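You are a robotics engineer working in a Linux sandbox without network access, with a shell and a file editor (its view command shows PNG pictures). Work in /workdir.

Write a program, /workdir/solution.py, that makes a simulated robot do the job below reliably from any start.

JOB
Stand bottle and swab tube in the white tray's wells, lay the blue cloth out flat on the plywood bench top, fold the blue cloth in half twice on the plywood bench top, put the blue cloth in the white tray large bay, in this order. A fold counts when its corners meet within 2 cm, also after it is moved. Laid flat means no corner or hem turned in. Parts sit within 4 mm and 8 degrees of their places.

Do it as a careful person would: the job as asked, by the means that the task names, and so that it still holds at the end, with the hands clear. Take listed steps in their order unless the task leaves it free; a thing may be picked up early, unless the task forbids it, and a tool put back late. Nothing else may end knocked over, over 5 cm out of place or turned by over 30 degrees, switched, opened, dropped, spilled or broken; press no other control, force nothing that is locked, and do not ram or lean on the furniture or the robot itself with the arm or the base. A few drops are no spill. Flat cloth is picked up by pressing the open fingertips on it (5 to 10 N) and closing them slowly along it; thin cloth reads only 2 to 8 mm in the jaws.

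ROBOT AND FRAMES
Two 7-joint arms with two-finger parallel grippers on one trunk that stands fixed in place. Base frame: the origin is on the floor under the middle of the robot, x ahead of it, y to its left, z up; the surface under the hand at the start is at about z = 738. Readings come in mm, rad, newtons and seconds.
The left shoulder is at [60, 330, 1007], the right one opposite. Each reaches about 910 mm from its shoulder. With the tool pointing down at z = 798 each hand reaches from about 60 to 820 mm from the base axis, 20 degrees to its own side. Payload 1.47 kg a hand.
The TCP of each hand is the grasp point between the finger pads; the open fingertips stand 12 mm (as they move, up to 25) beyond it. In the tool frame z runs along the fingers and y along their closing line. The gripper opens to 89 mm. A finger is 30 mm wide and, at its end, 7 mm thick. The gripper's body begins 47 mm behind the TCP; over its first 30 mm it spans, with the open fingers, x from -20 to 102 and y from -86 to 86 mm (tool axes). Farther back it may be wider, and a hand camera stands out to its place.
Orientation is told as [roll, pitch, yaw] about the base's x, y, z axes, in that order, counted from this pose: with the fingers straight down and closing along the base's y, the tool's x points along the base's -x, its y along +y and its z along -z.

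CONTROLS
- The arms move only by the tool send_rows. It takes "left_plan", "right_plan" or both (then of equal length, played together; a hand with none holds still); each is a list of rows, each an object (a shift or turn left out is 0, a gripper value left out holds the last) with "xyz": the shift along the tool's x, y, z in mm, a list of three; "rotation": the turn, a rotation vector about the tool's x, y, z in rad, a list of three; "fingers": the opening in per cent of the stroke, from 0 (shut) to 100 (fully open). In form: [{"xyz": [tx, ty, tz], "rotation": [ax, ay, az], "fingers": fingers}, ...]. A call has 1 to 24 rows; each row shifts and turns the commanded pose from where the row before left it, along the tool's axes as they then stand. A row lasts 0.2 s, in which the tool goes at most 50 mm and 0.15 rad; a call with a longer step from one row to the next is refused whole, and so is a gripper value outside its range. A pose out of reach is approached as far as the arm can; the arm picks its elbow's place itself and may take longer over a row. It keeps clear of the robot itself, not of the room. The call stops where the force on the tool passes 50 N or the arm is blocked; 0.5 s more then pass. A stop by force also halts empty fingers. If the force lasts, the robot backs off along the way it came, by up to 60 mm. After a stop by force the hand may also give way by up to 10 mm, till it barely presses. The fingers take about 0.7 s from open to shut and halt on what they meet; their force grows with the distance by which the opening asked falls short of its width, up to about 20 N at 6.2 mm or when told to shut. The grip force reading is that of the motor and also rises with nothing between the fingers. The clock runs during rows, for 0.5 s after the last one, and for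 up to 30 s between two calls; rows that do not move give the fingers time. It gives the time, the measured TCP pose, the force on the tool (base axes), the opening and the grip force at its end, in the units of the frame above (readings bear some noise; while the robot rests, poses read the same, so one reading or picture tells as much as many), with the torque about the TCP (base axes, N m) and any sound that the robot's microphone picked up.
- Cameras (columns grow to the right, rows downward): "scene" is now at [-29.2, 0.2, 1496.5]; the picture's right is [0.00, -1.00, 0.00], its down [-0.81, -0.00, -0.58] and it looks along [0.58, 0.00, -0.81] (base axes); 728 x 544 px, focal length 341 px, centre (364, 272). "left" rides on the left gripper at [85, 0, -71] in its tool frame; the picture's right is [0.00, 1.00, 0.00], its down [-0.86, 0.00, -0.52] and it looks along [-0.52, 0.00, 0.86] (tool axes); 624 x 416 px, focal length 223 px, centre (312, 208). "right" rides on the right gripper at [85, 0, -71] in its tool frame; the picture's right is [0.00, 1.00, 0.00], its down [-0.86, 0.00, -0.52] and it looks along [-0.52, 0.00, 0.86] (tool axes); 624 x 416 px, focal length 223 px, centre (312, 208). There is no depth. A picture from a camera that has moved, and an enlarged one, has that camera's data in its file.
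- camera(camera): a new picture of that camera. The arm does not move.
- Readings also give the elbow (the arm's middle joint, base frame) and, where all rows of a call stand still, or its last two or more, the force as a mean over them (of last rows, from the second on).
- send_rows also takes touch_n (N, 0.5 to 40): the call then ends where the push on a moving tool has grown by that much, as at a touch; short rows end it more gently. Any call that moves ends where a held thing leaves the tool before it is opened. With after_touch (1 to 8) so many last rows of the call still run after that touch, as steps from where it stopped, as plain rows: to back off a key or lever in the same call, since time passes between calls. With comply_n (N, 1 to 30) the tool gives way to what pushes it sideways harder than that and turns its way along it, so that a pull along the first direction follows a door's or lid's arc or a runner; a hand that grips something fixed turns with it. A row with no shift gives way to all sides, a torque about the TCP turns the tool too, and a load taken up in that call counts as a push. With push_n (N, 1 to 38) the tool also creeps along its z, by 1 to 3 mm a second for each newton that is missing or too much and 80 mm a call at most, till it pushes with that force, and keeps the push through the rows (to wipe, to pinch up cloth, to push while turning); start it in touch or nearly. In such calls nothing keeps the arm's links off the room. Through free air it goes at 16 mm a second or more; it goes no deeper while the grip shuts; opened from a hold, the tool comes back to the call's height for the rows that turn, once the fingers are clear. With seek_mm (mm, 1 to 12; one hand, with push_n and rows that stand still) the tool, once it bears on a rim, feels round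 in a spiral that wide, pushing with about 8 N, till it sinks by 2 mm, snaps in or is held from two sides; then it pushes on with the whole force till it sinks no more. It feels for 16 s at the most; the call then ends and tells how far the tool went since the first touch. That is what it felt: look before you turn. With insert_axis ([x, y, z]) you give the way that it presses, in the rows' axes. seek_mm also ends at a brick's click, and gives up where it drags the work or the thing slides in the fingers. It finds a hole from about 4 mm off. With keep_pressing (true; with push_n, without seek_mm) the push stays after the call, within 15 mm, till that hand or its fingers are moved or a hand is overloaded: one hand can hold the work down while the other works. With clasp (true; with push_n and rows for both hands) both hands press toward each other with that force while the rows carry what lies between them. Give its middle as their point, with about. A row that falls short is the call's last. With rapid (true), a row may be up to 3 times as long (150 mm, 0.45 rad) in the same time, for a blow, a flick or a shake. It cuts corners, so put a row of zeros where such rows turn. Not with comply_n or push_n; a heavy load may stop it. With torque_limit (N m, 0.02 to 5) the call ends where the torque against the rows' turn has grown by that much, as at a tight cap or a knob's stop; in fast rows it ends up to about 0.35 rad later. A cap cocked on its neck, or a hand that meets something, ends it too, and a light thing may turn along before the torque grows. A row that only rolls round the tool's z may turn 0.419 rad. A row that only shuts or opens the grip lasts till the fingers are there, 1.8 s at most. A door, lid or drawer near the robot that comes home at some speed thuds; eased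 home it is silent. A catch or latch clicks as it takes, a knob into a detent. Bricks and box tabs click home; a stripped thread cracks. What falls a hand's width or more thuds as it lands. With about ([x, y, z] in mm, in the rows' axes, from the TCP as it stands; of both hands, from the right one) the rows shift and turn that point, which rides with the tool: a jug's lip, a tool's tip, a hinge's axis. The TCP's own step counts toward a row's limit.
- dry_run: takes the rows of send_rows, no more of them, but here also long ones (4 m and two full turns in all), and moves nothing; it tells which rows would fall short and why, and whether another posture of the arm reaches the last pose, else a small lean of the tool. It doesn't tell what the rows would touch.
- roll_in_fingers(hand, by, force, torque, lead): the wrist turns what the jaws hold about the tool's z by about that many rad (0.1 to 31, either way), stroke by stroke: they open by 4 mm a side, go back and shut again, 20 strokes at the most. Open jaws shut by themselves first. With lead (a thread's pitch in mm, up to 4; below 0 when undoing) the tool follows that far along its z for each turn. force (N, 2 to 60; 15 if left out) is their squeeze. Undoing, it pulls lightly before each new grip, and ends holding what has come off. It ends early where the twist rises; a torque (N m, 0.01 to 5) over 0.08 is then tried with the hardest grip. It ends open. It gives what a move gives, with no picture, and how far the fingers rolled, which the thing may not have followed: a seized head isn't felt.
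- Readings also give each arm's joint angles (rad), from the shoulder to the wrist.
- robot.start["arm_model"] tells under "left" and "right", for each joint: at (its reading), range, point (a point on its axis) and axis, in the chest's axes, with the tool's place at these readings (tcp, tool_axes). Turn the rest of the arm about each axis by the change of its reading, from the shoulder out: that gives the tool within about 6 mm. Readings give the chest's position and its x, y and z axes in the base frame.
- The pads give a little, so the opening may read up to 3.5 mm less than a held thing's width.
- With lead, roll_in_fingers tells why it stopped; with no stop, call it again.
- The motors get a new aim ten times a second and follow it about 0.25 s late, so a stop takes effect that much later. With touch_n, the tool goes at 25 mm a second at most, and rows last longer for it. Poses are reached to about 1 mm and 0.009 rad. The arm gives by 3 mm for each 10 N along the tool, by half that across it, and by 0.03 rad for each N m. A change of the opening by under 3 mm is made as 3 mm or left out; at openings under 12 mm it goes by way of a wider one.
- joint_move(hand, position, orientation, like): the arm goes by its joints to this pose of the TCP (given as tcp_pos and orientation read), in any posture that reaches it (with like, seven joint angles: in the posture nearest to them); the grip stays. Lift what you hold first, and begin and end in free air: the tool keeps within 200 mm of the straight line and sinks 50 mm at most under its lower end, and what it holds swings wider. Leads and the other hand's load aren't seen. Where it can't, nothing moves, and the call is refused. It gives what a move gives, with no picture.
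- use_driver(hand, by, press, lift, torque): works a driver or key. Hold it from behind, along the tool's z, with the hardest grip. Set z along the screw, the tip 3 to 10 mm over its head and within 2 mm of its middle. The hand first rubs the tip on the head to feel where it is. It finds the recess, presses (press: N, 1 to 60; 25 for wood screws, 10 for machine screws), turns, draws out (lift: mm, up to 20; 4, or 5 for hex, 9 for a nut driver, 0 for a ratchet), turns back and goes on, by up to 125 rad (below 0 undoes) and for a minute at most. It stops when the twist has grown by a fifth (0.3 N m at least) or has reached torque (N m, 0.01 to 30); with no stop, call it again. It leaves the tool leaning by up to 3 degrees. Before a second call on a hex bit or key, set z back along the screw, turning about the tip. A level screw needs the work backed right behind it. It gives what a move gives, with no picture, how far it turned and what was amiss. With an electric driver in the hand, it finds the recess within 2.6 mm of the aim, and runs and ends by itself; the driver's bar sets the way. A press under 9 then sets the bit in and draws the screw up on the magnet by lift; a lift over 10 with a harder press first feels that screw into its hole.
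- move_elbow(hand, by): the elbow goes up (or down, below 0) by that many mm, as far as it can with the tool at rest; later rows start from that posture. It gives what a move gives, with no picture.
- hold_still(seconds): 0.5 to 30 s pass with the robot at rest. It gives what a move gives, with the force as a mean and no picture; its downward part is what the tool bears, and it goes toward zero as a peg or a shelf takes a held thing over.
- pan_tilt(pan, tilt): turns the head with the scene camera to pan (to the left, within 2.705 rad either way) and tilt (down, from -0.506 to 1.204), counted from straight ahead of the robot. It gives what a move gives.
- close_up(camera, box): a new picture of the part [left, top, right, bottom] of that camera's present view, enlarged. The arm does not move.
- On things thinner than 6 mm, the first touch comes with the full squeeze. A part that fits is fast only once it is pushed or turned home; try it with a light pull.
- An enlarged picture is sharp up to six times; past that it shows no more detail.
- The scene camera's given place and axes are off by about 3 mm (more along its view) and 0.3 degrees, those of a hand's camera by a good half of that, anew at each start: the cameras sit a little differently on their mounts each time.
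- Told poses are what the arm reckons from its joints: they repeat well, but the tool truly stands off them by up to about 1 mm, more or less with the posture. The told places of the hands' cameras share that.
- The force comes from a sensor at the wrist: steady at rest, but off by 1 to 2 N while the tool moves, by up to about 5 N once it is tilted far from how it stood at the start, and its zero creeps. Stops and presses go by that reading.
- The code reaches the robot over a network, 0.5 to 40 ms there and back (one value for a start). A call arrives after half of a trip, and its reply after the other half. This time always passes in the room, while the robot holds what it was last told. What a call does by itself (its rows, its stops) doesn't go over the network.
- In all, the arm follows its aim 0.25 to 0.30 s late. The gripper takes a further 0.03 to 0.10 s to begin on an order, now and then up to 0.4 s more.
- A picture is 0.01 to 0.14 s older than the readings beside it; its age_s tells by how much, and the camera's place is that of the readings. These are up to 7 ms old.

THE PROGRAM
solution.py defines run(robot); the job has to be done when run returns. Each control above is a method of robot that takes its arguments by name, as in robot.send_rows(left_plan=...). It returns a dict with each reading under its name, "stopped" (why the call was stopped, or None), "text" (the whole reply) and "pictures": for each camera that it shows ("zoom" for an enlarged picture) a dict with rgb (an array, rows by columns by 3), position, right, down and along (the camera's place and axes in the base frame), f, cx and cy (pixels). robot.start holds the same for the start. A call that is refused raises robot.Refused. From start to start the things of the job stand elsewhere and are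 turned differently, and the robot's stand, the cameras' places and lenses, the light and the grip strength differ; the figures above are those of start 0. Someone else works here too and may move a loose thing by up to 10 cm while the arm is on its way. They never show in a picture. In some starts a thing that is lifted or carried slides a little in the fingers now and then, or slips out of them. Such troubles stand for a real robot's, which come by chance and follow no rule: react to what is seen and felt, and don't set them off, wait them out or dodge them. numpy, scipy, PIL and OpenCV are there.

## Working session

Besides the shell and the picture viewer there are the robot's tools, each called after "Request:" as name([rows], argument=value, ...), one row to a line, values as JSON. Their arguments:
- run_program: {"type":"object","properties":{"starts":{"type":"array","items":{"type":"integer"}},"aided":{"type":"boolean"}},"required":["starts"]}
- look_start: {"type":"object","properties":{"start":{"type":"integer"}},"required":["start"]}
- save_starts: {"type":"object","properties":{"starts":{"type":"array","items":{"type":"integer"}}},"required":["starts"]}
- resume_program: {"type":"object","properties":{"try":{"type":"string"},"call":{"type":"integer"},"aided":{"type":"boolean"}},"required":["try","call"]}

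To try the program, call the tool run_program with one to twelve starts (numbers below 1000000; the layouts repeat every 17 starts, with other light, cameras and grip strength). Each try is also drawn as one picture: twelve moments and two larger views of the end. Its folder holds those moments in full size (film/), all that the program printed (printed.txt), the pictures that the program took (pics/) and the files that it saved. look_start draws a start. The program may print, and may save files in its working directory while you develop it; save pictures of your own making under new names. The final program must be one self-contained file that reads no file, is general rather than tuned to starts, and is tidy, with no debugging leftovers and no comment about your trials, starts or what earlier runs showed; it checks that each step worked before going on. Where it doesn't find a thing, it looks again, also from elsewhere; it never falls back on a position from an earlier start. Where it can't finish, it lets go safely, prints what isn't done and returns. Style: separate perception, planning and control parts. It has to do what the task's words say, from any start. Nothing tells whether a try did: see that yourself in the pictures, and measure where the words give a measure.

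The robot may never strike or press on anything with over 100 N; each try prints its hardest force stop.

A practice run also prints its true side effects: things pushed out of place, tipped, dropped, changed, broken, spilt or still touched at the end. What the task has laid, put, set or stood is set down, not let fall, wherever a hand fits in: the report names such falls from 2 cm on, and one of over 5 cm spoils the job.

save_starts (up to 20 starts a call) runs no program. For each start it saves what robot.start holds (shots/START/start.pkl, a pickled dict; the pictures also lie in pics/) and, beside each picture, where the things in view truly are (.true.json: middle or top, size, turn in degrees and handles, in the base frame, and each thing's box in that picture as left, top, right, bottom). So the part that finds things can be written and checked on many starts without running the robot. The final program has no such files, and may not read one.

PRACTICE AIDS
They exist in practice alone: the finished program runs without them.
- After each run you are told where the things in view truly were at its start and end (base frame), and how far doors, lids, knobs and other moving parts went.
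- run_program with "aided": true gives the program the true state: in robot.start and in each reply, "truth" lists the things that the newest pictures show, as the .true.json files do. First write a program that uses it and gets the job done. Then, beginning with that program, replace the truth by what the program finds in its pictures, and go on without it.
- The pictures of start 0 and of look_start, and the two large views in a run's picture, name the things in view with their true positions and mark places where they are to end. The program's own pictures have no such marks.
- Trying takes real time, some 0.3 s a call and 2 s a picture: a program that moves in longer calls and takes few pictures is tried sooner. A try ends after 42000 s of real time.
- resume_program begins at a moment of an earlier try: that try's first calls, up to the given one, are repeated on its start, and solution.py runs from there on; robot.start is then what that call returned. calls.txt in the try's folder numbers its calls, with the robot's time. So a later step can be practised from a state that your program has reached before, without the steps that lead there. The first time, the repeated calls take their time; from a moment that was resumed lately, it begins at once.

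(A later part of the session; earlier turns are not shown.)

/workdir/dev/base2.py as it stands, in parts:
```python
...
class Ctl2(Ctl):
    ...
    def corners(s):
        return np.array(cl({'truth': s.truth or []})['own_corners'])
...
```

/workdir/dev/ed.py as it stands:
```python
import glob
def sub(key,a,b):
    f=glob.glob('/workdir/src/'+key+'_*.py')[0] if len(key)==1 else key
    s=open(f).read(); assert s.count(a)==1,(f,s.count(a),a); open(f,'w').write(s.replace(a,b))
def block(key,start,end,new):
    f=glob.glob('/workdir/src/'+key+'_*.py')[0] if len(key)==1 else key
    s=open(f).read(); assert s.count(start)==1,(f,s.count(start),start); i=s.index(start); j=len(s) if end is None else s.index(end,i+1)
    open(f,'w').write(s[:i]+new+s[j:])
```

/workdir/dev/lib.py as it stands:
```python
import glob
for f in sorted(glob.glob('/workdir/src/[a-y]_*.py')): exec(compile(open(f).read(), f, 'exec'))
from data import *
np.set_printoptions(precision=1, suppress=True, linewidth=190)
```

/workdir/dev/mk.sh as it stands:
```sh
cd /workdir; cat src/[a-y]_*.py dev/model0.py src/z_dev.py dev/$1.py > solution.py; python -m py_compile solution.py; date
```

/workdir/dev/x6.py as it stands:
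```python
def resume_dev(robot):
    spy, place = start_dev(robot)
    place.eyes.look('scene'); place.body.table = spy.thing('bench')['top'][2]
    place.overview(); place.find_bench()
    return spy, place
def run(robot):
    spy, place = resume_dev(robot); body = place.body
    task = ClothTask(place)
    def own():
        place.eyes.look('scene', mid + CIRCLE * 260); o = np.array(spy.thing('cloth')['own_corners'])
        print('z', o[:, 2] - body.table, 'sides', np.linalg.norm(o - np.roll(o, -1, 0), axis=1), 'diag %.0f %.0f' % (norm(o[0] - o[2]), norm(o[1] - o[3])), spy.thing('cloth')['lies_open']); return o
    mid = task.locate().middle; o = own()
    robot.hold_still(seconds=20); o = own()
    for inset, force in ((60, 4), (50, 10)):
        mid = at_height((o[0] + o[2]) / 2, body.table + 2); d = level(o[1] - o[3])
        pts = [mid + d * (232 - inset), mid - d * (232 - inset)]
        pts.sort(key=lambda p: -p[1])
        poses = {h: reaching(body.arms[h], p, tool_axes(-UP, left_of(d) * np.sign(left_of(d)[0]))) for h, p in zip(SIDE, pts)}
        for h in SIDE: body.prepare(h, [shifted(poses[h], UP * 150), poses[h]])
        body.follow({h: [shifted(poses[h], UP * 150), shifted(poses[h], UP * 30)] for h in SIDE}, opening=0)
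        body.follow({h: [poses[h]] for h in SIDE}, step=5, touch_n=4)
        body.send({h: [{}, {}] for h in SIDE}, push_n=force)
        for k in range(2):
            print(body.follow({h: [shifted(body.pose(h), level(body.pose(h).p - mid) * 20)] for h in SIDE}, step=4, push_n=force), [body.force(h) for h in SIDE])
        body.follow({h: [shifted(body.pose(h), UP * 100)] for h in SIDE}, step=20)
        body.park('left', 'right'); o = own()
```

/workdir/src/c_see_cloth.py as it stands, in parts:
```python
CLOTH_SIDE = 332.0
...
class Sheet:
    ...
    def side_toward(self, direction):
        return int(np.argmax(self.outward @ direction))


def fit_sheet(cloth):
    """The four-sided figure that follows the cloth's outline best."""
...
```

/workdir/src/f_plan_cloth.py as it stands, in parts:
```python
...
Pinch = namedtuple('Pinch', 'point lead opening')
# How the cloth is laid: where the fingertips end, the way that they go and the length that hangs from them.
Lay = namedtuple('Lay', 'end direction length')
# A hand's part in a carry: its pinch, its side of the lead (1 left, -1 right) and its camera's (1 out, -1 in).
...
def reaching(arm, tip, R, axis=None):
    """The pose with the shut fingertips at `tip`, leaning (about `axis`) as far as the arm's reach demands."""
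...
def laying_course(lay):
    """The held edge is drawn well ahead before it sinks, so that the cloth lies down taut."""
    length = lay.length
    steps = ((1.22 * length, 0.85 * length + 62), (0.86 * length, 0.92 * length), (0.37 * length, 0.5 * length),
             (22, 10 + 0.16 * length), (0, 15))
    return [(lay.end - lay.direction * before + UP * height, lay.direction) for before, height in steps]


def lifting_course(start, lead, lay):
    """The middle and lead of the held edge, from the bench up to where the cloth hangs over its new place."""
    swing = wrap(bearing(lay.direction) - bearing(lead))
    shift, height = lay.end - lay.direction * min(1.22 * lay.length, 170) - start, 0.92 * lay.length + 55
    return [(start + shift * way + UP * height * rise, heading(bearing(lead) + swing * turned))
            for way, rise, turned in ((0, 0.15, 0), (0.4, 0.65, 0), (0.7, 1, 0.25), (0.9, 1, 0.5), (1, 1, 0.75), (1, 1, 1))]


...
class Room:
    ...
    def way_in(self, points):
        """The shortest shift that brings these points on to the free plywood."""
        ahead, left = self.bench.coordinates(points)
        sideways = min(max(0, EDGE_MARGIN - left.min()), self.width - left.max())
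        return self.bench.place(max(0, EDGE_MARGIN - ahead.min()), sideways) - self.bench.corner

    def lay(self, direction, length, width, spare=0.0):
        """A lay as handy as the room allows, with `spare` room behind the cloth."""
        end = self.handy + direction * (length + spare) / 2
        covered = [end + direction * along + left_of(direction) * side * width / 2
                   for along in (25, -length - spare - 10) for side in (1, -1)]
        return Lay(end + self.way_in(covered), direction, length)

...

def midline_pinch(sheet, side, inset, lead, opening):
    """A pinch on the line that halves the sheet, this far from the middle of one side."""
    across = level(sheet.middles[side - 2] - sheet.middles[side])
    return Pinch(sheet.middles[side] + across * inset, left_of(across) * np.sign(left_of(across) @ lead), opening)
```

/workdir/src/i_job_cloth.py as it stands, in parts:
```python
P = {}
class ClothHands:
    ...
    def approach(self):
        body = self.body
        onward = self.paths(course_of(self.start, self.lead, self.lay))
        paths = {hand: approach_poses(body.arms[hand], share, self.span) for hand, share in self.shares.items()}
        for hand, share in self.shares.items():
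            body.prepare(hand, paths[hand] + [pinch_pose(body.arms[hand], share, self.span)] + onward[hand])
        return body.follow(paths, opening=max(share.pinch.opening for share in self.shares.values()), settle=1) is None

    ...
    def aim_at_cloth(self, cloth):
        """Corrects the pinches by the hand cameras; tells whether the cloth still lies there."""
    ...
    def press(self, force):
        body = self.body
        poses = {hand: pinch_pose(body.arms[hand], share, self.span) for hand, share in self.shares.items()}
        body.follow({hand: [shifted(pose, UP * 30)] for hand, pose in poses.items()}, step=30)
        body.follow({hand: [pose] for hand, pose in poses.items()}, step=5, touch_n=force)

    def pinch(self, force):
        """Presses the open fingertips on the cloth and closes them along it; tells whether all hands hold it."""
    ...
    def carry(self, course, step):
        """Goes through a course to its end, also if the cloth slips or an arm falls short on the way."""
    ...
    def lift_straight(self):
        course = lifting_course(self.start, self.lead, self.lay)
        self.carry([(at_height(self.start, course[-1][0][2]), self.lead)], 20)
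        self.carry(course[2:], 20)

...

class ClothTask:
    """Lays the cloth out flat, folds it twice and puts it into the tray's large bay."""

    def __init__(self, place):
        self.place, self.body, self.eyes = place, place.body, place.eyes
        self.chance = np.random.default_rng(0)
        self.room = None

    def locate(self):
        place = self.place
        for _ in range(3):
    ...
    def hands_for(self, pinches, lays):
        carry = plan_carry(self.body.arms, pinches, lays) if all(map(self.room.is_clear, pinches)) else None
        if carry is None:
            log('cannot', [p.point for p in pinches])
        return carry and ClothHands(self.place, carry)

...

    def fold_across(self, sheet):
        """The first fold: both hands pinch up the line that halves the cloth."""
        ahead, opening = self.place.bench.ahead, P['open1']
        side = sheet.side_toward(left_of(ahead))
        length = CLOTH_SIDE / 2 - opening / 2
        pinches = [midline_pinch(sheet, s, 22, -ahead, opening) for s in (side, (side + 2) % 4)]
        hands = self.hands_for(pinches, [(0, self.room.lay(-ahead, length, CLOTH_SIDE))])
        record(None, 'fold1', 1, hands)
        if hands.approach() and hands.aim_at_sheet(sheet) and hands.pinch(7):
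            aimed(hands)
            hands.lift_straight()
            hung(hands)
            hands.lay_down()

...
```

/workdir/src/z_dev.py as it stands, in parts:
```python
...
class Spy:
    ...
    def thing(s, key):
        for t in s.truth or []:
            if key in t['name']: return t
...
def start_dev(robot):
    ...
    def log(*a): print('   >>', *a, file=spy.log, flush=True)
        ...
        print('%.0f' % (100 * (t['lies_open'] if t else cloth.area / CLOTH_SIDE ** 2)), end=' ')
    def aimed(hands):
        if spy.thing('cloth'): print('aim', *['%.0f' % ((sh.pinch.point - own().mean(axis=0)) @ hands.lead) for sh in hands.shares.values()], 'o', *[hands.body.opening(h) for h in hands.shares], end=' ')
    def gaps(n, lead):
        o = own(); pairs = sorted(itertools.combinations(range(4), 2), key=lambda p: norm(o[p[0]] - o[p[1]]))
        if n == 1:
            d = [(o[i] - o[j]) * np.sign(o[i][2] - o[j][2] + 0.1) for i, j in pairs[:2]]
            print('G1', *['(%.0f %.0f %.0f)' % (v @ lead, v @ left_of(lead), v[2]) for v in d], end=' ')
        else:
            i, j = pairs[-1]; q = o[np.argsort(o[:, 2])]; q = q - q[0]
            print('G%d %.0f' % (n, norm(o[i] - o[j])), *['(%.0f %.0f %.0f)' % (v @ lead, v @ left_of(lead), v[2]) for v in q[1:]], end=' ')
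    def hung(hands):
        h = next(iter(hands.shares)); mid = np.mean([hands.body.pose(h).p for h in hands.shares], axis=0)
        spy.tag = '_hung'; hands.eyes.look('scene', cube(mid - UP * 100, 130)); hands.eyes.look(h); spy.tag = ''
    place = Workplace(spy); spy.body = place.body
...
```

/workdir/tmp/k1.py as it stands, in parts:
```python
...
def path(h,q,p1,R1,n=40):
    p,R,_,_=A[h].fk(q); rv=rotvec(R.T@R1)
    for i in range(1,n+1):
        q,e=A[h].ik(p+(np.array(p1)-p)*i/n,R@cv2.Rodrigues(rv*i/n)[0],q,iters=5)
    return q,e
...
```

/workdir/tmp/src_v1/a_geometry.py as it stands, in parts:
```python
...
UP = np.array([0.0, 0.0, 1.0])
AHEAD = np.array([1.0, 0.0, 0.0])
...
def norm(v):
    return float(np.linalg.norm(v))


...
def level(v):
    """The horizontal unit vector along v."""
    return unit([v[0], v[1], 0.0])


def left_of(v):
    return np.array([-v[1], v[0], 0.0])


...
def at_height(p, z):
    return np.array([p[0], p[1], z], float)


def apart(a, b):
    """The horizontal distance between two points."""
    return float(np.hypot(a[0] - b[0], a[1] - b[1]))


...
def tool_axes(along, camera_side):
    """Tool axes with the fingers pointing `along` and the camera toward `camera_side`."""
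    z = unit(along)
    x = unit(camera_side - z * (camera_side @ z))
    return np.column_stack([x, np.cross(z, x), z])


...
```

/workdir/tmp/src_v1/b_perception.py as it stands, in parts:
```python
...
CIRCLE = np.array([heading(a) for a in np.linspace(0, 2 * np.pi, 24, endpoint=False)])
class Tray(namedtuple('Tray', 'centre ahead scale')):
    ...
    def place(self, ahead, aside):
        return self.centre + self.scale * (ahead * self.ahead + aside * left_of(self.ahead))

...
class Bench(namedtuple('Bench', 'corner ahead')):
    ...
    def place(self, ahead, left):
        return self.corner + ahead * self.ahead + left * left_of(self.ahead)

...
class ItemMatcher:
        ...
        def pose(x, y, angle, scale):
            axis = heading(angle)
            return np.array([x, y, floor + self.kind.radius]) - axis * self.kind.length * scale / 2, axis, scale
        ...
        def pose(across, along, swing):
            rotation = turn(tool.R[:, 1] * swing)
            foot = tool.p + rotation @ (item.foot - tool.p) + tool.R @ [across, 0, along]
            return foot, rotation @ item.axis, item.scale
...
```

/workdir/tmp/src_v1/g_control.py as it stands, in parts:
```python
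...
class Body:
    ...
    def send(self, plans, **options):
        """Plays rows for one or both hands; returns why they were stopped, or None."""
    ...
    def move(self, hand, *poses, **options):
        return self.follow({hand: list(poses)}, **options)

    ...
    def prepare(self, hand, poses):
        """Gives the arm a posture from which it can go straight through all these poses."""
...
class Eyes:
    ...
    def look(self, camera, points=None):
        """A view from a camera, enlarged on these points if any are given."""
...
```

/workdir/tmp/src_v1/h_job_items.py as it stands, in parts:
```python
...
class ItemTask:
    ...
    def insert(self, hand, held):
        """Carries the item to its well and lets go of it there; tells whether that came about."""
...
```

```bash
cd /workdir && python - <<'E'
s=open('dev/x6.py').read()
i=s.index('def run'); open('src/z_dev.py','a').write('\n\n'+s[:i]); s=s[i:]
s=s[:s.index('    robot.hold_still')]+'''    d = level(o[1] - o[3]); c = at_height(o[0] + o[2] - o[3], body.table + 1); h = 'left'
    R = tool_axes(-UP, left_of(d) * np.sign(left_of(d)[0]))
    def at(p, up): return reaching(body.arms[h], p + UP * up, R)
    body.prepare(h, [at(c, 100), at(c, 0)]); body.move(h, at(c - d * 60, 100), opening=0); place.eyes.look(h, c - d * 30 + CIRCLE * 60)
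    for force, secs in ((10, 3), (30, 12)):
        for inset in (65, 55, 45, 35, 25, 15):
            body.move(h, at(c - d * inset, 12), step=20)
            body.send({h: [{}] * secs}, push_n=force)
            body.move(h, at(c - d * inset, 12), step=20)
        body.move(h, at(c - d * 15, 60), at(c - d * 60, 100)); place.eyes.look(h, c - d * 30 + CIRCLE * 60); own()
'''
open('dev/x6.py','w').write(s)
E
sh dev/mk.sh x6
```

```text
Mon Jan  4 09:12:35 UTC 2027
```

Request:
resume_program(try="021_start9", call=205, aided=true)

```text
start 9: the program ran to its end; ended at 458 s after 53 calls; force stops 0; side effects: none; picture: runs/023_start9/film.png
truly, at the start (base frame, mm): orange cleaner bottle middle [377.0, -159.0, 764.0], turned -95.0 degrees; green swab tube middle [368.0, -230.0, 758.0], turned -112.0 degrees; blue cloth middle [539.0, -197.0, 766.0], its own corners [[655.0, -269.0, 746.0], [617.0, -182.0, 746.0], [471.0, -121.0, 750.0], [481.0, -253.0, 752.0]], 28% lying open; plywood bench top top [683.0, 240.0, 745.0], turned -94.0 degrees; white tray large bay top [458.0, 355.0, 749.0], turned -94.0 degrees; white cleaning tray middle [495.0, 353.0, 760.0], turned -94.0 degrees
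truly, at the end (base frame, mm): orange cleaner bottle middle [609.0, 398.0, 809.0], turned -80.0 degrees; green swab tube middle [597.0, 294.0, 790.0], turned -66.0 degrees; blue cloth middle [480.0, 8.0, 746.0], its own corners [[629.0, -172.0, 746.0], [660.0, 154.0, 760.0], [333.0, 192.0, 750.0], [301.0, -141.0, 746.0]], 99% lying open; plywood bench top top [683.0, 240.0, 745.0], turned -94.0 degrees; white tray large bay top [456.0, 360.0, 749.0], turned -96.0 degrees; white cleaning tray middle [493.0, 356.0, 760.0], turned -96.0 degrees; test monitor middle [649.0, -659.0, 842.0], turned -94.0 degrees
98 z [ 1. 27.  5.  1.] sides [314.3 317.3 331.3 331.4] diag 469 445 0.98
z [ 1. 12.  5.  1.] sides [327.4 330.8 331.3 331.4] diag 469 465 0.98
z [ 1. 15.  5.  1.] sides [327.8 329.4 334.6 329.5] diag 469 465 0.99
```

```bash
cd /workdir; python dev/view.py 4 470 runs/023_start9/snap*left.pkl $(ls runs/022_start9/snap*scene.pkl | tail -1)
```

```text
(no output)
```

View /workdir/tmp/a.png

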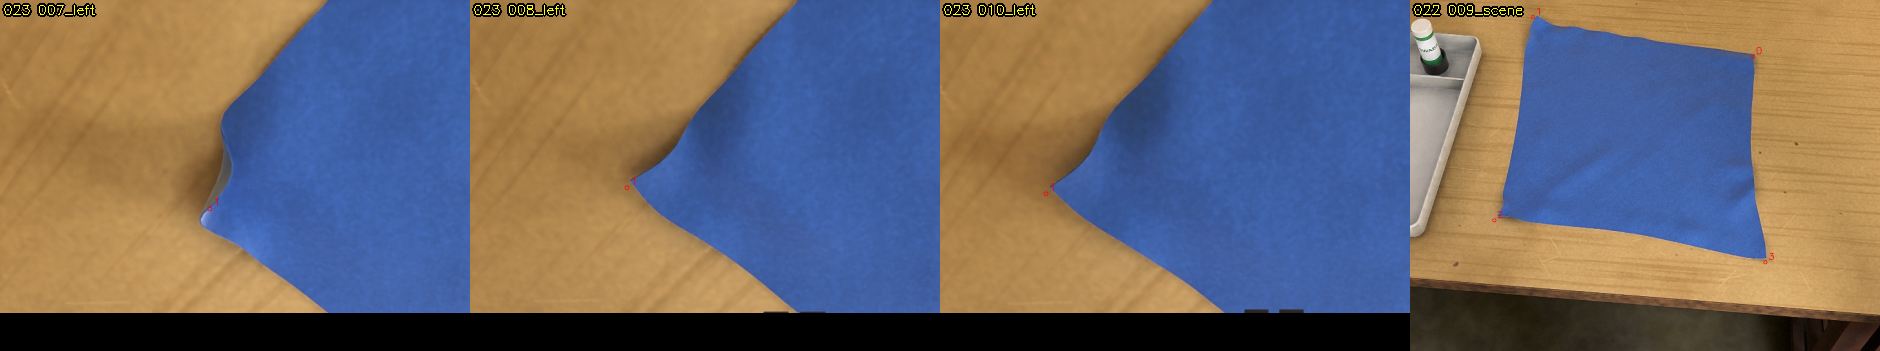

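```bash
cd /workdir && python - <<'E'
import sys; sys.path.insert(0,'/workdir/dev')
from ed import *
sub('f','''# How the cloth is laid: where the fingertips end, the way that they go and the length that hangs from them.
Lay = namedtuple('Lay', 'end direction length')''','''# How the cloth is laid: where the fingertips end, the way that they go, the length that hangs from them
# and how far its end is to trail over the bench.
Lay = namedtuple('Lay', 'end direction length trail', defaults=(0.0,))''')
sub('f','''    length = lay.length
    steps = ((1.22 * length, 0.85 * length + 62), (0.86 * length, 0.92 * length), (0.37 * length, 0.5 * length),
''','''    length, trail = lay.length, lay.trail
    steps = ((1.22 * length + trail, 0.85 * length + 62), (0.86 * length + trail, 0.92 * length), (0.37 * length + 0.3 * trail, 0.5 * length),
''')
sub('f','def lay(self, direction, length, width, spare=0.0):','def lay(self, direction, length, width, spare=0.0, trail=0.0):')
sub('f','return Lay(end + self.way_in(covered), direction, length)','return Lay(end + self.way_in(covered), direction, length, trail)')
sub('f','''def midline_pinch(''','''def patting_pinches(sheet, side):
    """Where shut fingertips begin to pat down the two corners of one side, from the inside out."""
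    ways = [(corner, level(corner - sheet.middle)) for corner in (sheet.corners[side], sheet.corners[(side + 1) % 4])]
    return [Pinch(corner - outward * 58, outward, 0) for corner, outward in ways]


def midline_pinch(''')
sub('i','''

class ClothTask:''','''
    def pat(self, count, stride):
        """Presses the shut fingertips on the cloth again and again, a stride further each time."""
        body, plans = self.body, {}
        self.press(4)
        body.send({hand: [{}, {}] for hand in self.shares}, push_n=P['pat'])
        for hand, share in self.shares.items():
            steps = [UP * 16, 0 * UP, share.pinch.lead * stride, UP * -10, UP * -6, 0 * UP, 0 * UP] * (count - 1) + [UP * 20, UP * 40]
            plans[hand] = [{'xyz': (body.pose(hand).R.T @ step).tolist()} for step in steps]
        body.send(plans)


class ClothTask:''')
sub('i','''    def fold_across(self, sheet):''','''    def pat_corners(self, cloth, sheet):
        for way in (1, -1):
            pinches = patting_pinches(sheet, sheet.side_toward(way * self.place.bench.ahead))
            hands = self.hands_for(pinches, [(0, Lay((pinches[0].point + pinches[1].point) / 2, AHEAD, 0))])
            if hands and hands.approach() and hands.aim_at_cloth(cloth):
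                hands.pat(5, 11)

    def fold_across(self, sheet):''')
sub('i',"self.room.lay(-ahead, length, CLOTH_SIDE))","self.room.lay(-ahead, length, CLOTH_SIDE, trail=60))")
sub('i',"pinches = [midline_pinch(sheet, s, 22, -ahead, opening) for s in (side, (side + 2) % 4)]","""pinches = [midline_pinch(sheet, s, 22, -ahead, opening) for s in (side, (side + 2) % 4)]
        pinches = [p._replace(point=p.point - p.lead * P['bias1']) for p in pinches]""")
sub('i','''        course = lifting_course(self.start, self.lead, self.lay)
        self.carry([(at''','''        course = lifting_course(self.start, self.lead, self.lay)
        self.span *= 1.012
        self.carry([(at''')
block('z','    def gaps(n, lead):','    def hung(hands):','''    def gaps(n, lead):
        o = own(); pairs = sorted(itertools.combinations(range(4), 2), key=lambda p: apart(o[p[0]], o[p[1]]))
        if n == 0:
            print('z', o[:, 2] - spy.body.table, 'sides', np.linalg.norm(o - np.roll(o, -1, 0), axis=1).round(), 'diag %.0f %.0f' % (norm(o[0] - o[2]), norm(o[1] - o[3])), end=' ')
        elif n == 1:
            d = [o[max(p, key=lambda i: spy.layer[i])] - o[min(p, key=lambda i: spy.layer[i])] for p in pairs[:2]]
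            print('G1', *['(%.0f %.0f %.0f)' % (-v @ lead, v @ left_of(lead), v[2]) for v in d], end=' ')
        else:
            i, j = pairs[-1]; q = o[np.argsort(spy.layer)]; q = q - q[0]
            print('G%d=%.0f' % (n, apart(o[i], o[j])), *['(%.0f %.0f %.0f)' % (-v @ lead, v @ left_of(lead), v[2]) for v in q[1:]], end=' ')
''')
sub('z','''    def aimed(hands):
''','''    spy.layer = np.arange(4) * 0.01
    def aimed(hands):
        if spy.thing('cloth'):
            spy.layer = np.where((own() - hands.start) @ hands.lead < 0, 2 * round(spy.layer.max()) + 1 - spy.layer, spy.layer); log('layers', spy.layer)
''')
E
cat > dev/x7.py <<'E'
def run(robot):
    spy, place = resume_dev(robot); task = ClothTask(place)
    P.update(pat=8, open1=44, bias1=3)
    cloth = task.locate(); gaps(0, None)
    task.pat_corners(cloth, fit_sheet(cloth))
    cloth = task.locate(); gaps(0, None)
    task.fold_across(fit_sheet(cloth)); task.locate(); gaps(1, -place.bench.ahead); print(spy.layer)
E
sh dev/mk.sh x7
```

```text
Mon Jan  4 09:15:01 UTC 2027
```

Request:
resume_program(try="021_start9", call=205, aided=true)

```text
start 9: the program ran to its end; ended at 484 s after 48 calls; force stops 0; side effects: none; picture: runs/024_start9/film.png
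truly, at the start (base frame, mm): orange cleaner bottle middle [377.0, -159.0, 764.0], turned -95.0 degrees; green swab tube middle [368.0, -230.0, 758.0], turned -112.0 degrees; blue cloth middle [539.0, -197.0, 766.0], its own corners [[655.0, -269.0, 746.0], [617.0, -182.0, 746.0], [471.0, -121.0, 750.0], [481.0, -253.0, 752.0]], 28% lying open; plywood bench top top [683.0, 240.0, 745.0], turned -94.0 degrees; white tray large bay top [458.0, 355.0, 749.0], turned -94.0 degrees; white cleaning tray middle [495.0, 353.0, 760.0], turned -94.0 degrees
truly, at the end (base frame, mm): orange cleaner bottle middle [609.0, 398.0, 809.0], turned -80.0 degrees; green swab tube middle [597.0, 294.0, 790.0], turned -66.0 degrees; blue cloth middle [455.0, 2.0, 748.0], its own corners [[521.0, -172.0, 746.0], [545.0, 146.0, 771.0], [544.0, 164.0, 749.0], [517.0, -169.0, 746.0]], 51% lying open; plywood bench top top [683.0, 240.0, 745.0], turned -94.0 degrees; white tray large bay top [456.0, 360.0, 749.0], turned -96.0 degrees; white cleaning tray middle [493.0, 356.0, 760.0], turned -96.0 degrees; test monitor middle [649.0, -659.0, 842.0], turned -94.0 degrees
98 z [ 1. 27.  5.  1.] sides [314. 317. 331. 331.] diag 469 445 98 z [ 1. 14.  8.  1.] sides [325. 331. 329. 332.] diag 469 463 fold1 aim -2 -2 o 2.1 2.3 51 G1 (4 3 0) (3 18 22) [1. 1. 0. 0.]
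```

```bash
cd /workdir; python dev/folds.py 024 470 9
```

```text
(no output)
```

View /workdir/tmp/a.png

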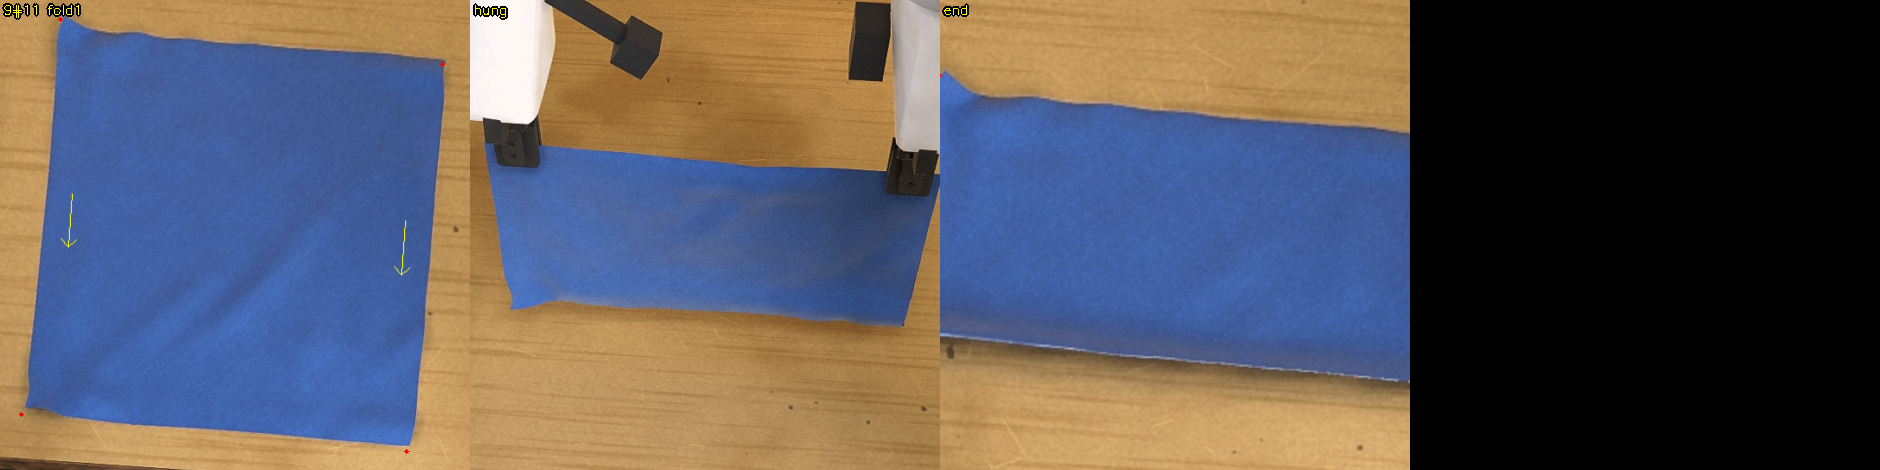

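```bash
cd /workdir; wc -l src/*; cat src/a_geometry.py; cat src/d_arm.py
```

```text
  112 src/a_geometry.py
  421 src/b_perception.py
  151 src/c_see_cloth.py
  101 src/d_arm.py
   81 src/e_plan_items.py
  236 src/f_plan_cloth.py
  158 src/g_control.py
  287 src/h_job_items.py
  255 src/i_job_cloth.py
   88 src/z_dev.py
 1890 total
"""Stands a bottle and a swab tube in a tray's wells, then spreads, folds and stows a cloth.

Parts: geometry, perception, planning, control, and the job that strings them together.
Lengths are in mm, angles in rad, places in the robot's base frame.
"""
import itertools
from collections import namedtuple

import cv2
import numpy as np
from scipy.ndimage import gaussian_filter1d, maximum_filter1d
from scipy.optimize import minimize
from scipy.spatial.transform import Rotation

# ======================================================================================
# Geometry
# ======================================================================================

UP = np.array([0.0, 0.0, 1.0])
AHEAD = np.array([1.0, 0.0, 0.0])
SIDE = {'left': 1, 'right': -1}
TOOL_AT_ZERO = np.diag([-1.0, 1.0, -1.0])
STROKE = 89.0
FINGER_HALF_WIDTH = 15.0

Pose = namedtuple('Pose', 'p R')


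class Failure(Exception):
    """A step that cannot be done."""


class Slip(Exception):
    """A carried thing has left its hold."""


def norm(v):
    return float(np.linalg.norm(v))


def unit(v):
    return np.asarray(v, float) / max(norm(v), 1e-9)


def level(v):
    """The horizontal unit vector along v."""
    return unit([v[0], v[1], 0.0])


def left_of(v):
    return np.array([-v[1], v[0], 0.0])


def heading(angle):
    return np.array([np.cos(angle), np.sin(angle), 0.0])


def bearing(v):
    return float(np.arctan2(v[1], v[0]))


def wrap(angle):
    return (angle + np.pi) % (2 * np.pi) - np.pi


def at_height(p, z):
    return np.array([p[0], p[1], z], float)


def apart(a, b):
    """The horizontal distance between two points."""
    return float(np.hypot(a[0] - b[0], a[1] - b[1]))


def turn(vector):
    return cv2.Rodrigues(np.asarray(vector, float))[0]


def turn_vector(R):
    return Rotation.from_matrix(R).as_rotvec()


def tool_axes(along, camera_side):
    """Tool axes with the fingers pointing `along` and the camera toward `camera_side`."""
    z = unit(along)
    x = unit(camera_side - z * (camera_side @ z))
    return np.column_stack([x, np.cross(z, x), z])


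def shifted(pose, shift):
    return Pose(pose.p + shift, pose.R)


def between(a, b, count):
    """`count` evenly spaced poses from after a up to b."""
    vector = turn_vector(a.R.T @ b.R)
    return [Pose(a.p + (b.p - a.p) * s, a.R @ turn(vector * s)) for s in np.arange(1, count + 1) / count]


def steps_between(a, b, step, angle):
    return max(1, int(np.ceil(max(norm(b.p - a.p) / step, norm(turn_vector(a.R.T @ b.R)) / angle))))


def fingertip(opening):
    """How far the fingertips stand beyond the TCP at an opening."""
    return float(np.interp(opening, [0, 20, 40, 62, 89], [25.3, 26.0, 24.7, 21.2, 12.8]))


def finger_depth(R, opening):
    """How far the lowest edge of the fingers lies under the TCP."""
    return -R[2, 2] * fingertip(opening) + FINGER_HALF_WIDTH * abs(R[2, 0])


# ======================================================================================
# Planning
# ======================================================================================

WRIST_LENGTH = 247.0
TRAVEL_HEIGHT = 270.0


class ArmModel:
    """Kinematics of one arm: foresees which postures a path of the tool leads through."""

    def __init__(self, hand, model, chest):
        self.side = SIDE[hand]
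        self.reference = np.array(model['at'])
        self.low, self.high = np.array(model['range']).T
        self.points = np.array(model['point']) + chest
        self.axes = np.array([unit(a) for a in model['axis']])
        self.cross = [np.cross(np.eye(3), a) for a in self.axes]
        self.cross2 = [k @ k for k in self.cross]
        u, _, vt = np.linalg.svd(np.array(model['tool_axes']).T)
        self.tool = Pose(np.array(model['tcp']) + chest, u @ vt)
        self.shoulder = self.points[0]

    def forward(self, q):
        """The tool's pose, and a point and the axis of each joint."""
        R, t = np.eye(3), np.zeros(3)
        points, axes = np.empty((7, 3)), np.empty((7, 3))
        for i, angle in enumerate(q - self.reference):
            points[i], axes[i] = R @ self.points[i] + t, R @ self.axes[i]
            R = R + R @ (np.sin(angle) * self.cross[i] + (1 - np.cos(angle)) * self.cross2[i])
            t = points[i] - R @ self.points[i]
        return Pose(R @ self.tool.p + t, R @ self.tool.R), points, axes

    def solve(self, pose, q, like=None, rounds=8):
        """Joint angles for a pose, from q on, and the remaining error in mm."""
        for count in range(rounds):
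            tool, points, axes = self.forward(q)
            error = np.r_[(pose.p - tool.p) / 300, cv2.Rodrigues(pose.R @ tool.R.T)[0].ravel()]
            jacobian = np.vstack([np.cross(axes, tool.p - points).T / 300, axes.T])
            inverse = jacobian.T @ np.linalg.inv(jacobian @ jacobian.T + 1e-3 * np.eye(6))
            change = inverse @ error
            if like is not None and count < rounds - 5:
                pull = (like - q) * [0.5, 0.1, 0.5, 0, 0, 0, 0]
                change += pull - inverse @ (jacobian @ pull)
            largest = np.abs(change).max()
            q = np.clip(q + change / max(1, largest / 0.4), self.low + 0.04, self.high - 0.04)
            if largest < 3e-3:
                break
        return q, norm(error) * 300

    def strain(self, q):
        """Zero for an easy posture; over 1 near a joint's stop, stretched, or with the elbow low or inward."""
        margin = np.minimum(q - self.low, self.high - q)
        margin[3] = min(q[3] - 0.35, self.high[3] - 0.25 - q[3])
        elbow = self.forward(q)[1][3] - self.shoulder
        return float(np.sum(np.maximum(0, 1.3 - margin / 0.25) ** 2) + 3 * max(0, 0.35 - max(q[5], 0))
                     + 0.3 * max(0, abs(q[4]) - 1.3) + max(0, 90 - elbow[2]) / 100
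                     + max(0, -self.side * elbow[1] - 0.6 * max(elbow[0], 0) - 60) / 100)

    def track(self, q, poses):
        """The postures at the poses when the tool goes straight through them, and the worst strain."""
        last, postures, worst = self.forward(q)[0], [], 0.0
        for pose in poses:
            for part in between(last, pose, steps_between(last, pose, 90, 0.35)):
                q, error = self.solve(part, q)
                worst = max(worst, self.strain(q) + (10 + error if error > 2.5 else 0))
            last = pose
            postures.append(q)
        return postures, worst

    def postures(self, pose):
        """The distinct elbow-up postures that reach a pose."""
        wrist = pose.p - WRIST_LENGTH * pose.R[:, 2] - self.shoulder
        inward = np.arctan2(-self.side * wrist[1], wrist[0])
        found = []
        for swivel, roll in itertools.product((0.6, -0.3, 1.3), (-2.2, 0, 2.2)):
            like = np.array([inward - swivel, 0.4, swivel, 1.8, 0, 1.2, roll])
            q, error = self.solve(pose, like, like, 25)
            if error < 2 and all(np.abs(q - other).max() > 0.3 for other in found):
                found.append(q)
        return found

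    def best_start(self, poses):
        """The posture at the first pose from which the rest is easiest, and that strain."""
        best, least = None, np.inf
        for q in self.postures(poses[0]):
            strain = self.track(q, poses)[1]
            if strain < least - 0.15:
                best, least = q, strain
            if least < 0.15:
                break
        return best, least

    def staging(self, pose, height):
        """A pose in free air at this height, over the given one and within easy reach."""
        wrist = at_height(pose.p, max(height, pose.p[2])) - WRIST_LENGTH * pose.R[:, 2] - self.shoulder
        reach = np.sqrt(max(640 ** 2 - wrist[2] ** 2, 300 ** 2))
        excess = max(0.0, norm(wrist[:2]) - reach)
        return Pose(at_height(pose.p, max(height, pose.p[2])) - level(wrist) * excess, pose.R)
```

```bash
cd /workdir; cat src/i_job_cloth.py
```

```text
P = {}


class ClothHands:
    """Pinches the cloth off the bench, lets it hang and lays it down again, with one hand or both."""

    def __init__(self, place, carry):
        self.body, self.eyes = place.body, place.eyes
        self.shares, self.lay = carry
        self.start, self.lead, self.span = held_edge(list(self.shares.values()))

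    def paths(self, course):
        return {hand: [holding_pose(self.body.arms[hand], share, self.span, *step) for step in course]
                for hand, share in self.shares.items()}

    def holds(self):
        return all(self.body.opening(hand) > 0.6 for hand in self.shares)

    def approach(self):
        body = self.body
        onward = self.paths(course_of(self.start, self.lead, self.lay))
        paths = {hand: approach_poses(body.arms[hand], share, self.span) for hand, share in self.shares.items()}
        for hand, share in self.shares.items():
            body.prepare(hand, paths[hand] + [pinch_pose(body.arms[hand], share, self.span)] + onward[hand])
        return body.follow(paths, opening=max(share.pinch.opening for share in self.shares.values()), settle=1) is None

    def aim(self, points):
        """Moves the pinches to these points."""
        self.shares = {hand: share._replace(pinch=share.pinch._replace(point=points[hand]))
                       for hand, share in self.shares.items()}
        self.start, self.lead, self.span = held_edge(list(self.shares.values()))

    def aim_at_cloth(self, cloth):
        """Corrects the pinches by the hand cameras; tells whether the cloth still lies there."""
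        shifts = {hand: cloth_shift(self.eyes.look(hand, share.pinch.point + CIRCLE * 90), cloth, share.pinch.point)
                  for hand, share in self.shares.items()}
        log('shift', shifts)
        if any(shift is None for shift in shifts.values()) and has_moved(self.eyes.look('scene'), cloth):
            note('The cloth has moved.')
            return False
        self.aim({hand: share.pinch.point + (0 if shifts[hand] is None else shifts[hand]) for hand, share in self.shares.items()})
        return True

    def aim_at_sheet(self, sheet):
        """Corrects the pinches by the sheet's sides as the hand cameras see them; tells whether they do."""
        points = {}
        for hand, share in self.shares.items():
            point, front = share.pinch.point, sheet.side_toward(share.pinch.lead)
            seen = refine_sheet(self.eyes.look(hand), sheet, (front, (front + 2) % 4))
            if seen is None:
                note('The cloth has moved.')
                return False
            depths = np.sum((sheet.middles - point) * sheet.outward, axis=1)
            weights = np.roll(depths, 2) / (depths + np.roll(depths, 2))
            points[hand] = point + weights * np.sum((seen.middles - sheet.middles) * sheet.outward, axis=1) @ sheet.outward
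            log('sheet shift', points[hand] - point, seen.lengths)
        self.aim(points)
        return True

    def press(self, force):
        body = self.body
        poses = {hand: pinch_pose(body.arms[hand], share, self.span) for hand, share in self.shares.items()}
        body.follow({hand: [shifted(pose, UP * 30)] for hand, pose in poses.items()}, step=30)
        body.follow({hand: [pose] for hand, pose in poses.items()}, step=5, touch_n=force)

    def pinch(self, force):
        """Presses the open fingertips on the cloth and closes them along it; tells whether all hands hold it."""
        body = self.body
        self.press(force)
        body.send({hand: [{}, {}, {'fingers': 1200 / STROKE}] for hand in self.shares}, push_n=force)
        body.send({hand: [{'xyz': [0, 0, -0.25 * force]}, {'xyz': [0, 0, -0.01]}, {'fingers': 0}] for hand in self.shares})
        log('pinched', [body.opening(h) for h in self.shares])
        if self.holds():
            return True
        note('missed')
        body.grip(self.shares, 30)
        return False

    def carry(self, course, step):
        """Goes through a course to its end, also if the cloth slips or an arm falls short on the way."""
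        paths = self.paths(course)
        for _ in range(6):
            self.body.follow(paths, step=step)
            points = np.mean([[pose.p for pose in poses] for poses in paths.values()], axis=0)
            gaps = np.linalg.norm(points - np.mean([self.body.pose(hand).p for hand in paths], axis=0), axis=1)
            if gaps[-1] < 8:
                return
            paths = {hand: poses[min(int(np.argmin(gaps)) + 1, len(poses) - 1):] for hand, poses in paths.items()}

    def lift(self):
        self.carry(lifting_course(self.start, self.lead, self.lay), 35)

    def lift_straight(self):
        course = lifting_course(self.start, self.lead, self.lay)
        self.span *= 1.012
        self.carry([(at_height(self.start, course[-1][0][2]), self.lead)], 20)
        self.carry(course[2:], 20)

    def stretch(self):
        """Draws the hands apart until the held edge is taut."""
        if len(self.shares) == 2 and self.holds():
            self.span = 1.12 * CLOTH_SIDE
            self.body.follow(self.paths(lifting_course(self.start, self.lead, self.lay)[-1:]), step=4, touch_n=2.2)
            tips = [pose.p + pose.R[:, 2] * fingertip(0) for pose in map(self.body.pose, self.shares)]
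            self.span = apart(*tips) - 5
            log('span', self.span)

    def lay_down(self, opening=60):
        """Lays the cloth down and opens the fingers while they move on, so that the pinched fold falls forward."""
        course = laying_course(self.lay)
        self.carry(course[:1], 30)
        self.carry(course[1:], 25)
        end, ahead = course[-1]
        away = [(end + ahead * opening * along + UP * up, ahead) for along, up in ((0.17, 0), (0.33, 0), (0.47, 0), (0.5, 42), (0.5, 90))]
        self.body.follow(self.paths(away), opening=[opening * share for share in (0.45, 0.85, 1, 1, 1)], step=26)

    def draw(self):
        """Presses the shut fingertips on the cloth and draws it along the bench."""
        body, shift, force = self.body, at_height(self.lay.end - self.start, 0), 4
        self.press(force)
        body.send({hand: [{}, {}] for hand in self.shares}, push_n=force)
        body.follow({hand: [shifted(body.pose(hand), shift)] for hand in self.shares}, step=10, push_n=force)
        body.follow({hand: [shifted(body.pose(hand), UP * 60)] for hand in self.shares}, step=20)

    def pat(self, count, stride):
        """Presses the shut fingertips on the cloth again and again, a stride further each time."""
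        body, plans = self.body, {}
        self.press(4)
        body.send({hand: [{}, {}] for hand in self.shares}, push_n=P['pat'])
        for hand, share in self.shares.items():
            steps = [UP * 16, 0 * UP, share.pinch.lead * stride, UP * -10, UP * -6, 0 * UP, 0 * UP] * (count - 1) + [UP * 20, UP * 40]
            plans[hand] = [{'xyz': (body.pose(hand).R.T @ step).tolist()} for step in steps]
        body.send(plans)


class ClothTask:
    """Lays the cloth out flat, folds it twice and puts it into the tray's large bay."""

    def __init__(self, place):
        self.place, self.body, self.eyes = place, place.body, place.eyes
        self.chance = np.random.default_rng(0)
        self.room = None

    def locate(self):
        place = self.place
        for _ in range(3):
            cloth = find_cloth(place.overview(), self.body.table + 2, place.on_bench)
            self.room = Room(self.body.arms, place.bench, place.tray)
            if cloth is not None:
                cloth = find_cloth(self.eyes.look('scene', cloth.middle + CIRCLE * 300), self.body.table + 2, place.on_bench) or cloth
                state(cloth)
                return cloth
        raise Failure('the cloth is not in sight')

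    def hands_for(self, pinches, lays):
        carry = plan_carry(self.body.arms, pinches, lays) if all(map(self.room.is_clear, pinches)) else None
        if carry is None:
            log('cannot', [p.point for p in pinches])
        return carry and ClothHands(self.place, carry)

    def shake_out(self, cloth, laid, setbacks):
        """Hangs the cloth from the best hold within reach and lays it down drawn out; the lay, if that came about."""
        options = spreading_options(cloth, laid, P['opening'] + 8 * (setbacks % 2))
        for score, pinches in sorted(options, key=lambda option: -option[0] * self.chance.lognormal(0, 0.3 * min(setbacks, 4))):
            hands = self.hands_for(pinches, self.room.spreading_lays(pinches))
            if hands:
                break
        else:
            raise Failure('the cloth lies out of reach')
        record(cloth, 'hang', score, hands)
        if not (hands.approach() and hands.aim_at_cloth(cloth) and hands.pinch(7)):
            return None
        hands.lift()
        hands.stretch()
        hands.lay_down()
        return hands.lay.direction

    def draw(self, cloth, sheet, shift):
        """Draws the cloth along the bench by the side that faces this way."""
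        pinches = drawing_pinches(cloth, sheet, sheet.side_toward(shift))
        end = (pinches[0].point + pinches[1].point) / 2 + shift
        hands = self.hands_for(pinches, [(0, Lay(end, pinches[0].lead, 0))])
        if hands:
            record(cloth, 'draw', 1, hands)
        if hands and hands.approach() and hands.aim_at_cloth(cloth):
            hands.draw()

    def spread(self):
        """Lays the cloth out flat on the free plywood."""
        laid, drawn, best, setbacks = None, True, 0.0, 0
        for count in range(P['moves']):
            cloth = self.locate()
            sheet, share = fit_sheet(cloth), cloth.area / CLOTH_SIDE ** 2
            stray, corner = misfit(cloth, sheet)
            if share > 0.8 and not drawn:
                back = sheet.outward[sheet.side_toward(-laid)] * DRAW_LENGTH
                self.draw(cloth, sheet, back + self.room.way_in(sheet.corners + back))
                drawn = True
            elif share > 0.93 and np.ptp(sheet.lengths) < 16 and stray < 10 and corner < 11.5:
                return sheet
            else:
                setbacks, best = (0, share) if share > best + 0.04 else (setbacks + 1, best)
                laid = self.shake_out(cloth, laid, setbacks)
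                drawn = laid is None
        raise Failure('the cloth could not be laid flat')

    def pat_corners(self, cloth, sheet):
        for way in (1, -1):
            pinches = patting_pinches(sheet, sheet.side_toward(way * self.place.bench.ahead))
            hands = self.hands_for(pinches, [(0, Lay((pinches[0].point + pinches[1].point) / 2, AHEAD, 0))])
            if hands and hands.approach() and hands.aim_at_cloth(cloth):
                hands.pat(5, 11)

    def fold_across(self, sheet):
        """The first fold: both hands pinch up the line that halves the cloth."""
        ahead, opening = self.place.bench.ahead, P['open1']
        side = sheet.side_toward(left_of(ahead))
        length = CLOTH_SIDE / 2 - opening / 2
        pinches = [midline_pinch(sheet, s, 22, -ahead, opening) for s in (side, (side + 2) % 4)]
        pinches = [p._replace(point=p.point - p.lead * P['bias1']) for p in pinches]
        hands = self.hands_for(pinches, [(0, self.room.lay(-ahead, length, CLOTH_SIDE, trail=60))])
        record(None, 'fold1', 1, hands)
        if hands.approach() and hands.aim_at_sheet(sheet) and hands.pinch(7):
            aimed(hands)
            hands.lift_straight()
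            hung(hands)
            hands.lay_down()

    def fold_again(self, sheet):
        left, opening = left_of(self.place.tray.ahead), P['open2']
        side = int(np.argmax(sheet.lengths))
        width = apart(sheet.middles[side], sheet.middles[side - 2])
        pinches = [midline_pinch(sheet, side, width / 2, left, opening)]
        hands = self.hands_for(pinches, [(0, self.room.lay(left, CLOTH_SIDE / 2 - opening / 2, CLOTH_SIDE / 2 + 60))])
        record(None, 'fold2', 1, hands)
        if hands.approach() and hands.aim_at_sheet(sheet) and hands.pinch(P['force2']):
            aimed(hands)
            hands.lift_straight()
            hung(hands)
            hands.lay_down()

    def stow(self, sheet):
        tray, opening = self.place.tray, P['open3']
        left = left_of(tray.ahead)
        side = sheet.side_toward(left)
        pinch = Pinch(sheet.middles[side] - sheet.outward[side] * P['inset3'], sheet.outward[side], opening)
        lay = Lay(tray.bay() + left * 48 + UP * TRAY_FLOOR, left, CLOTH_SIDE / 2 - 30)
        hands = ClothHands(self.place, Carry({'left': Share(pinch, 1, 1)}, lay))
        record(None, 'stow', 1, hands)
        if hands.approach() and hands.aim_at_sheet(sheet) and hands.pinch(P['force3']):
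            hands.lift_straight()
            hung(hands)
            hands.lay_down(40)
```

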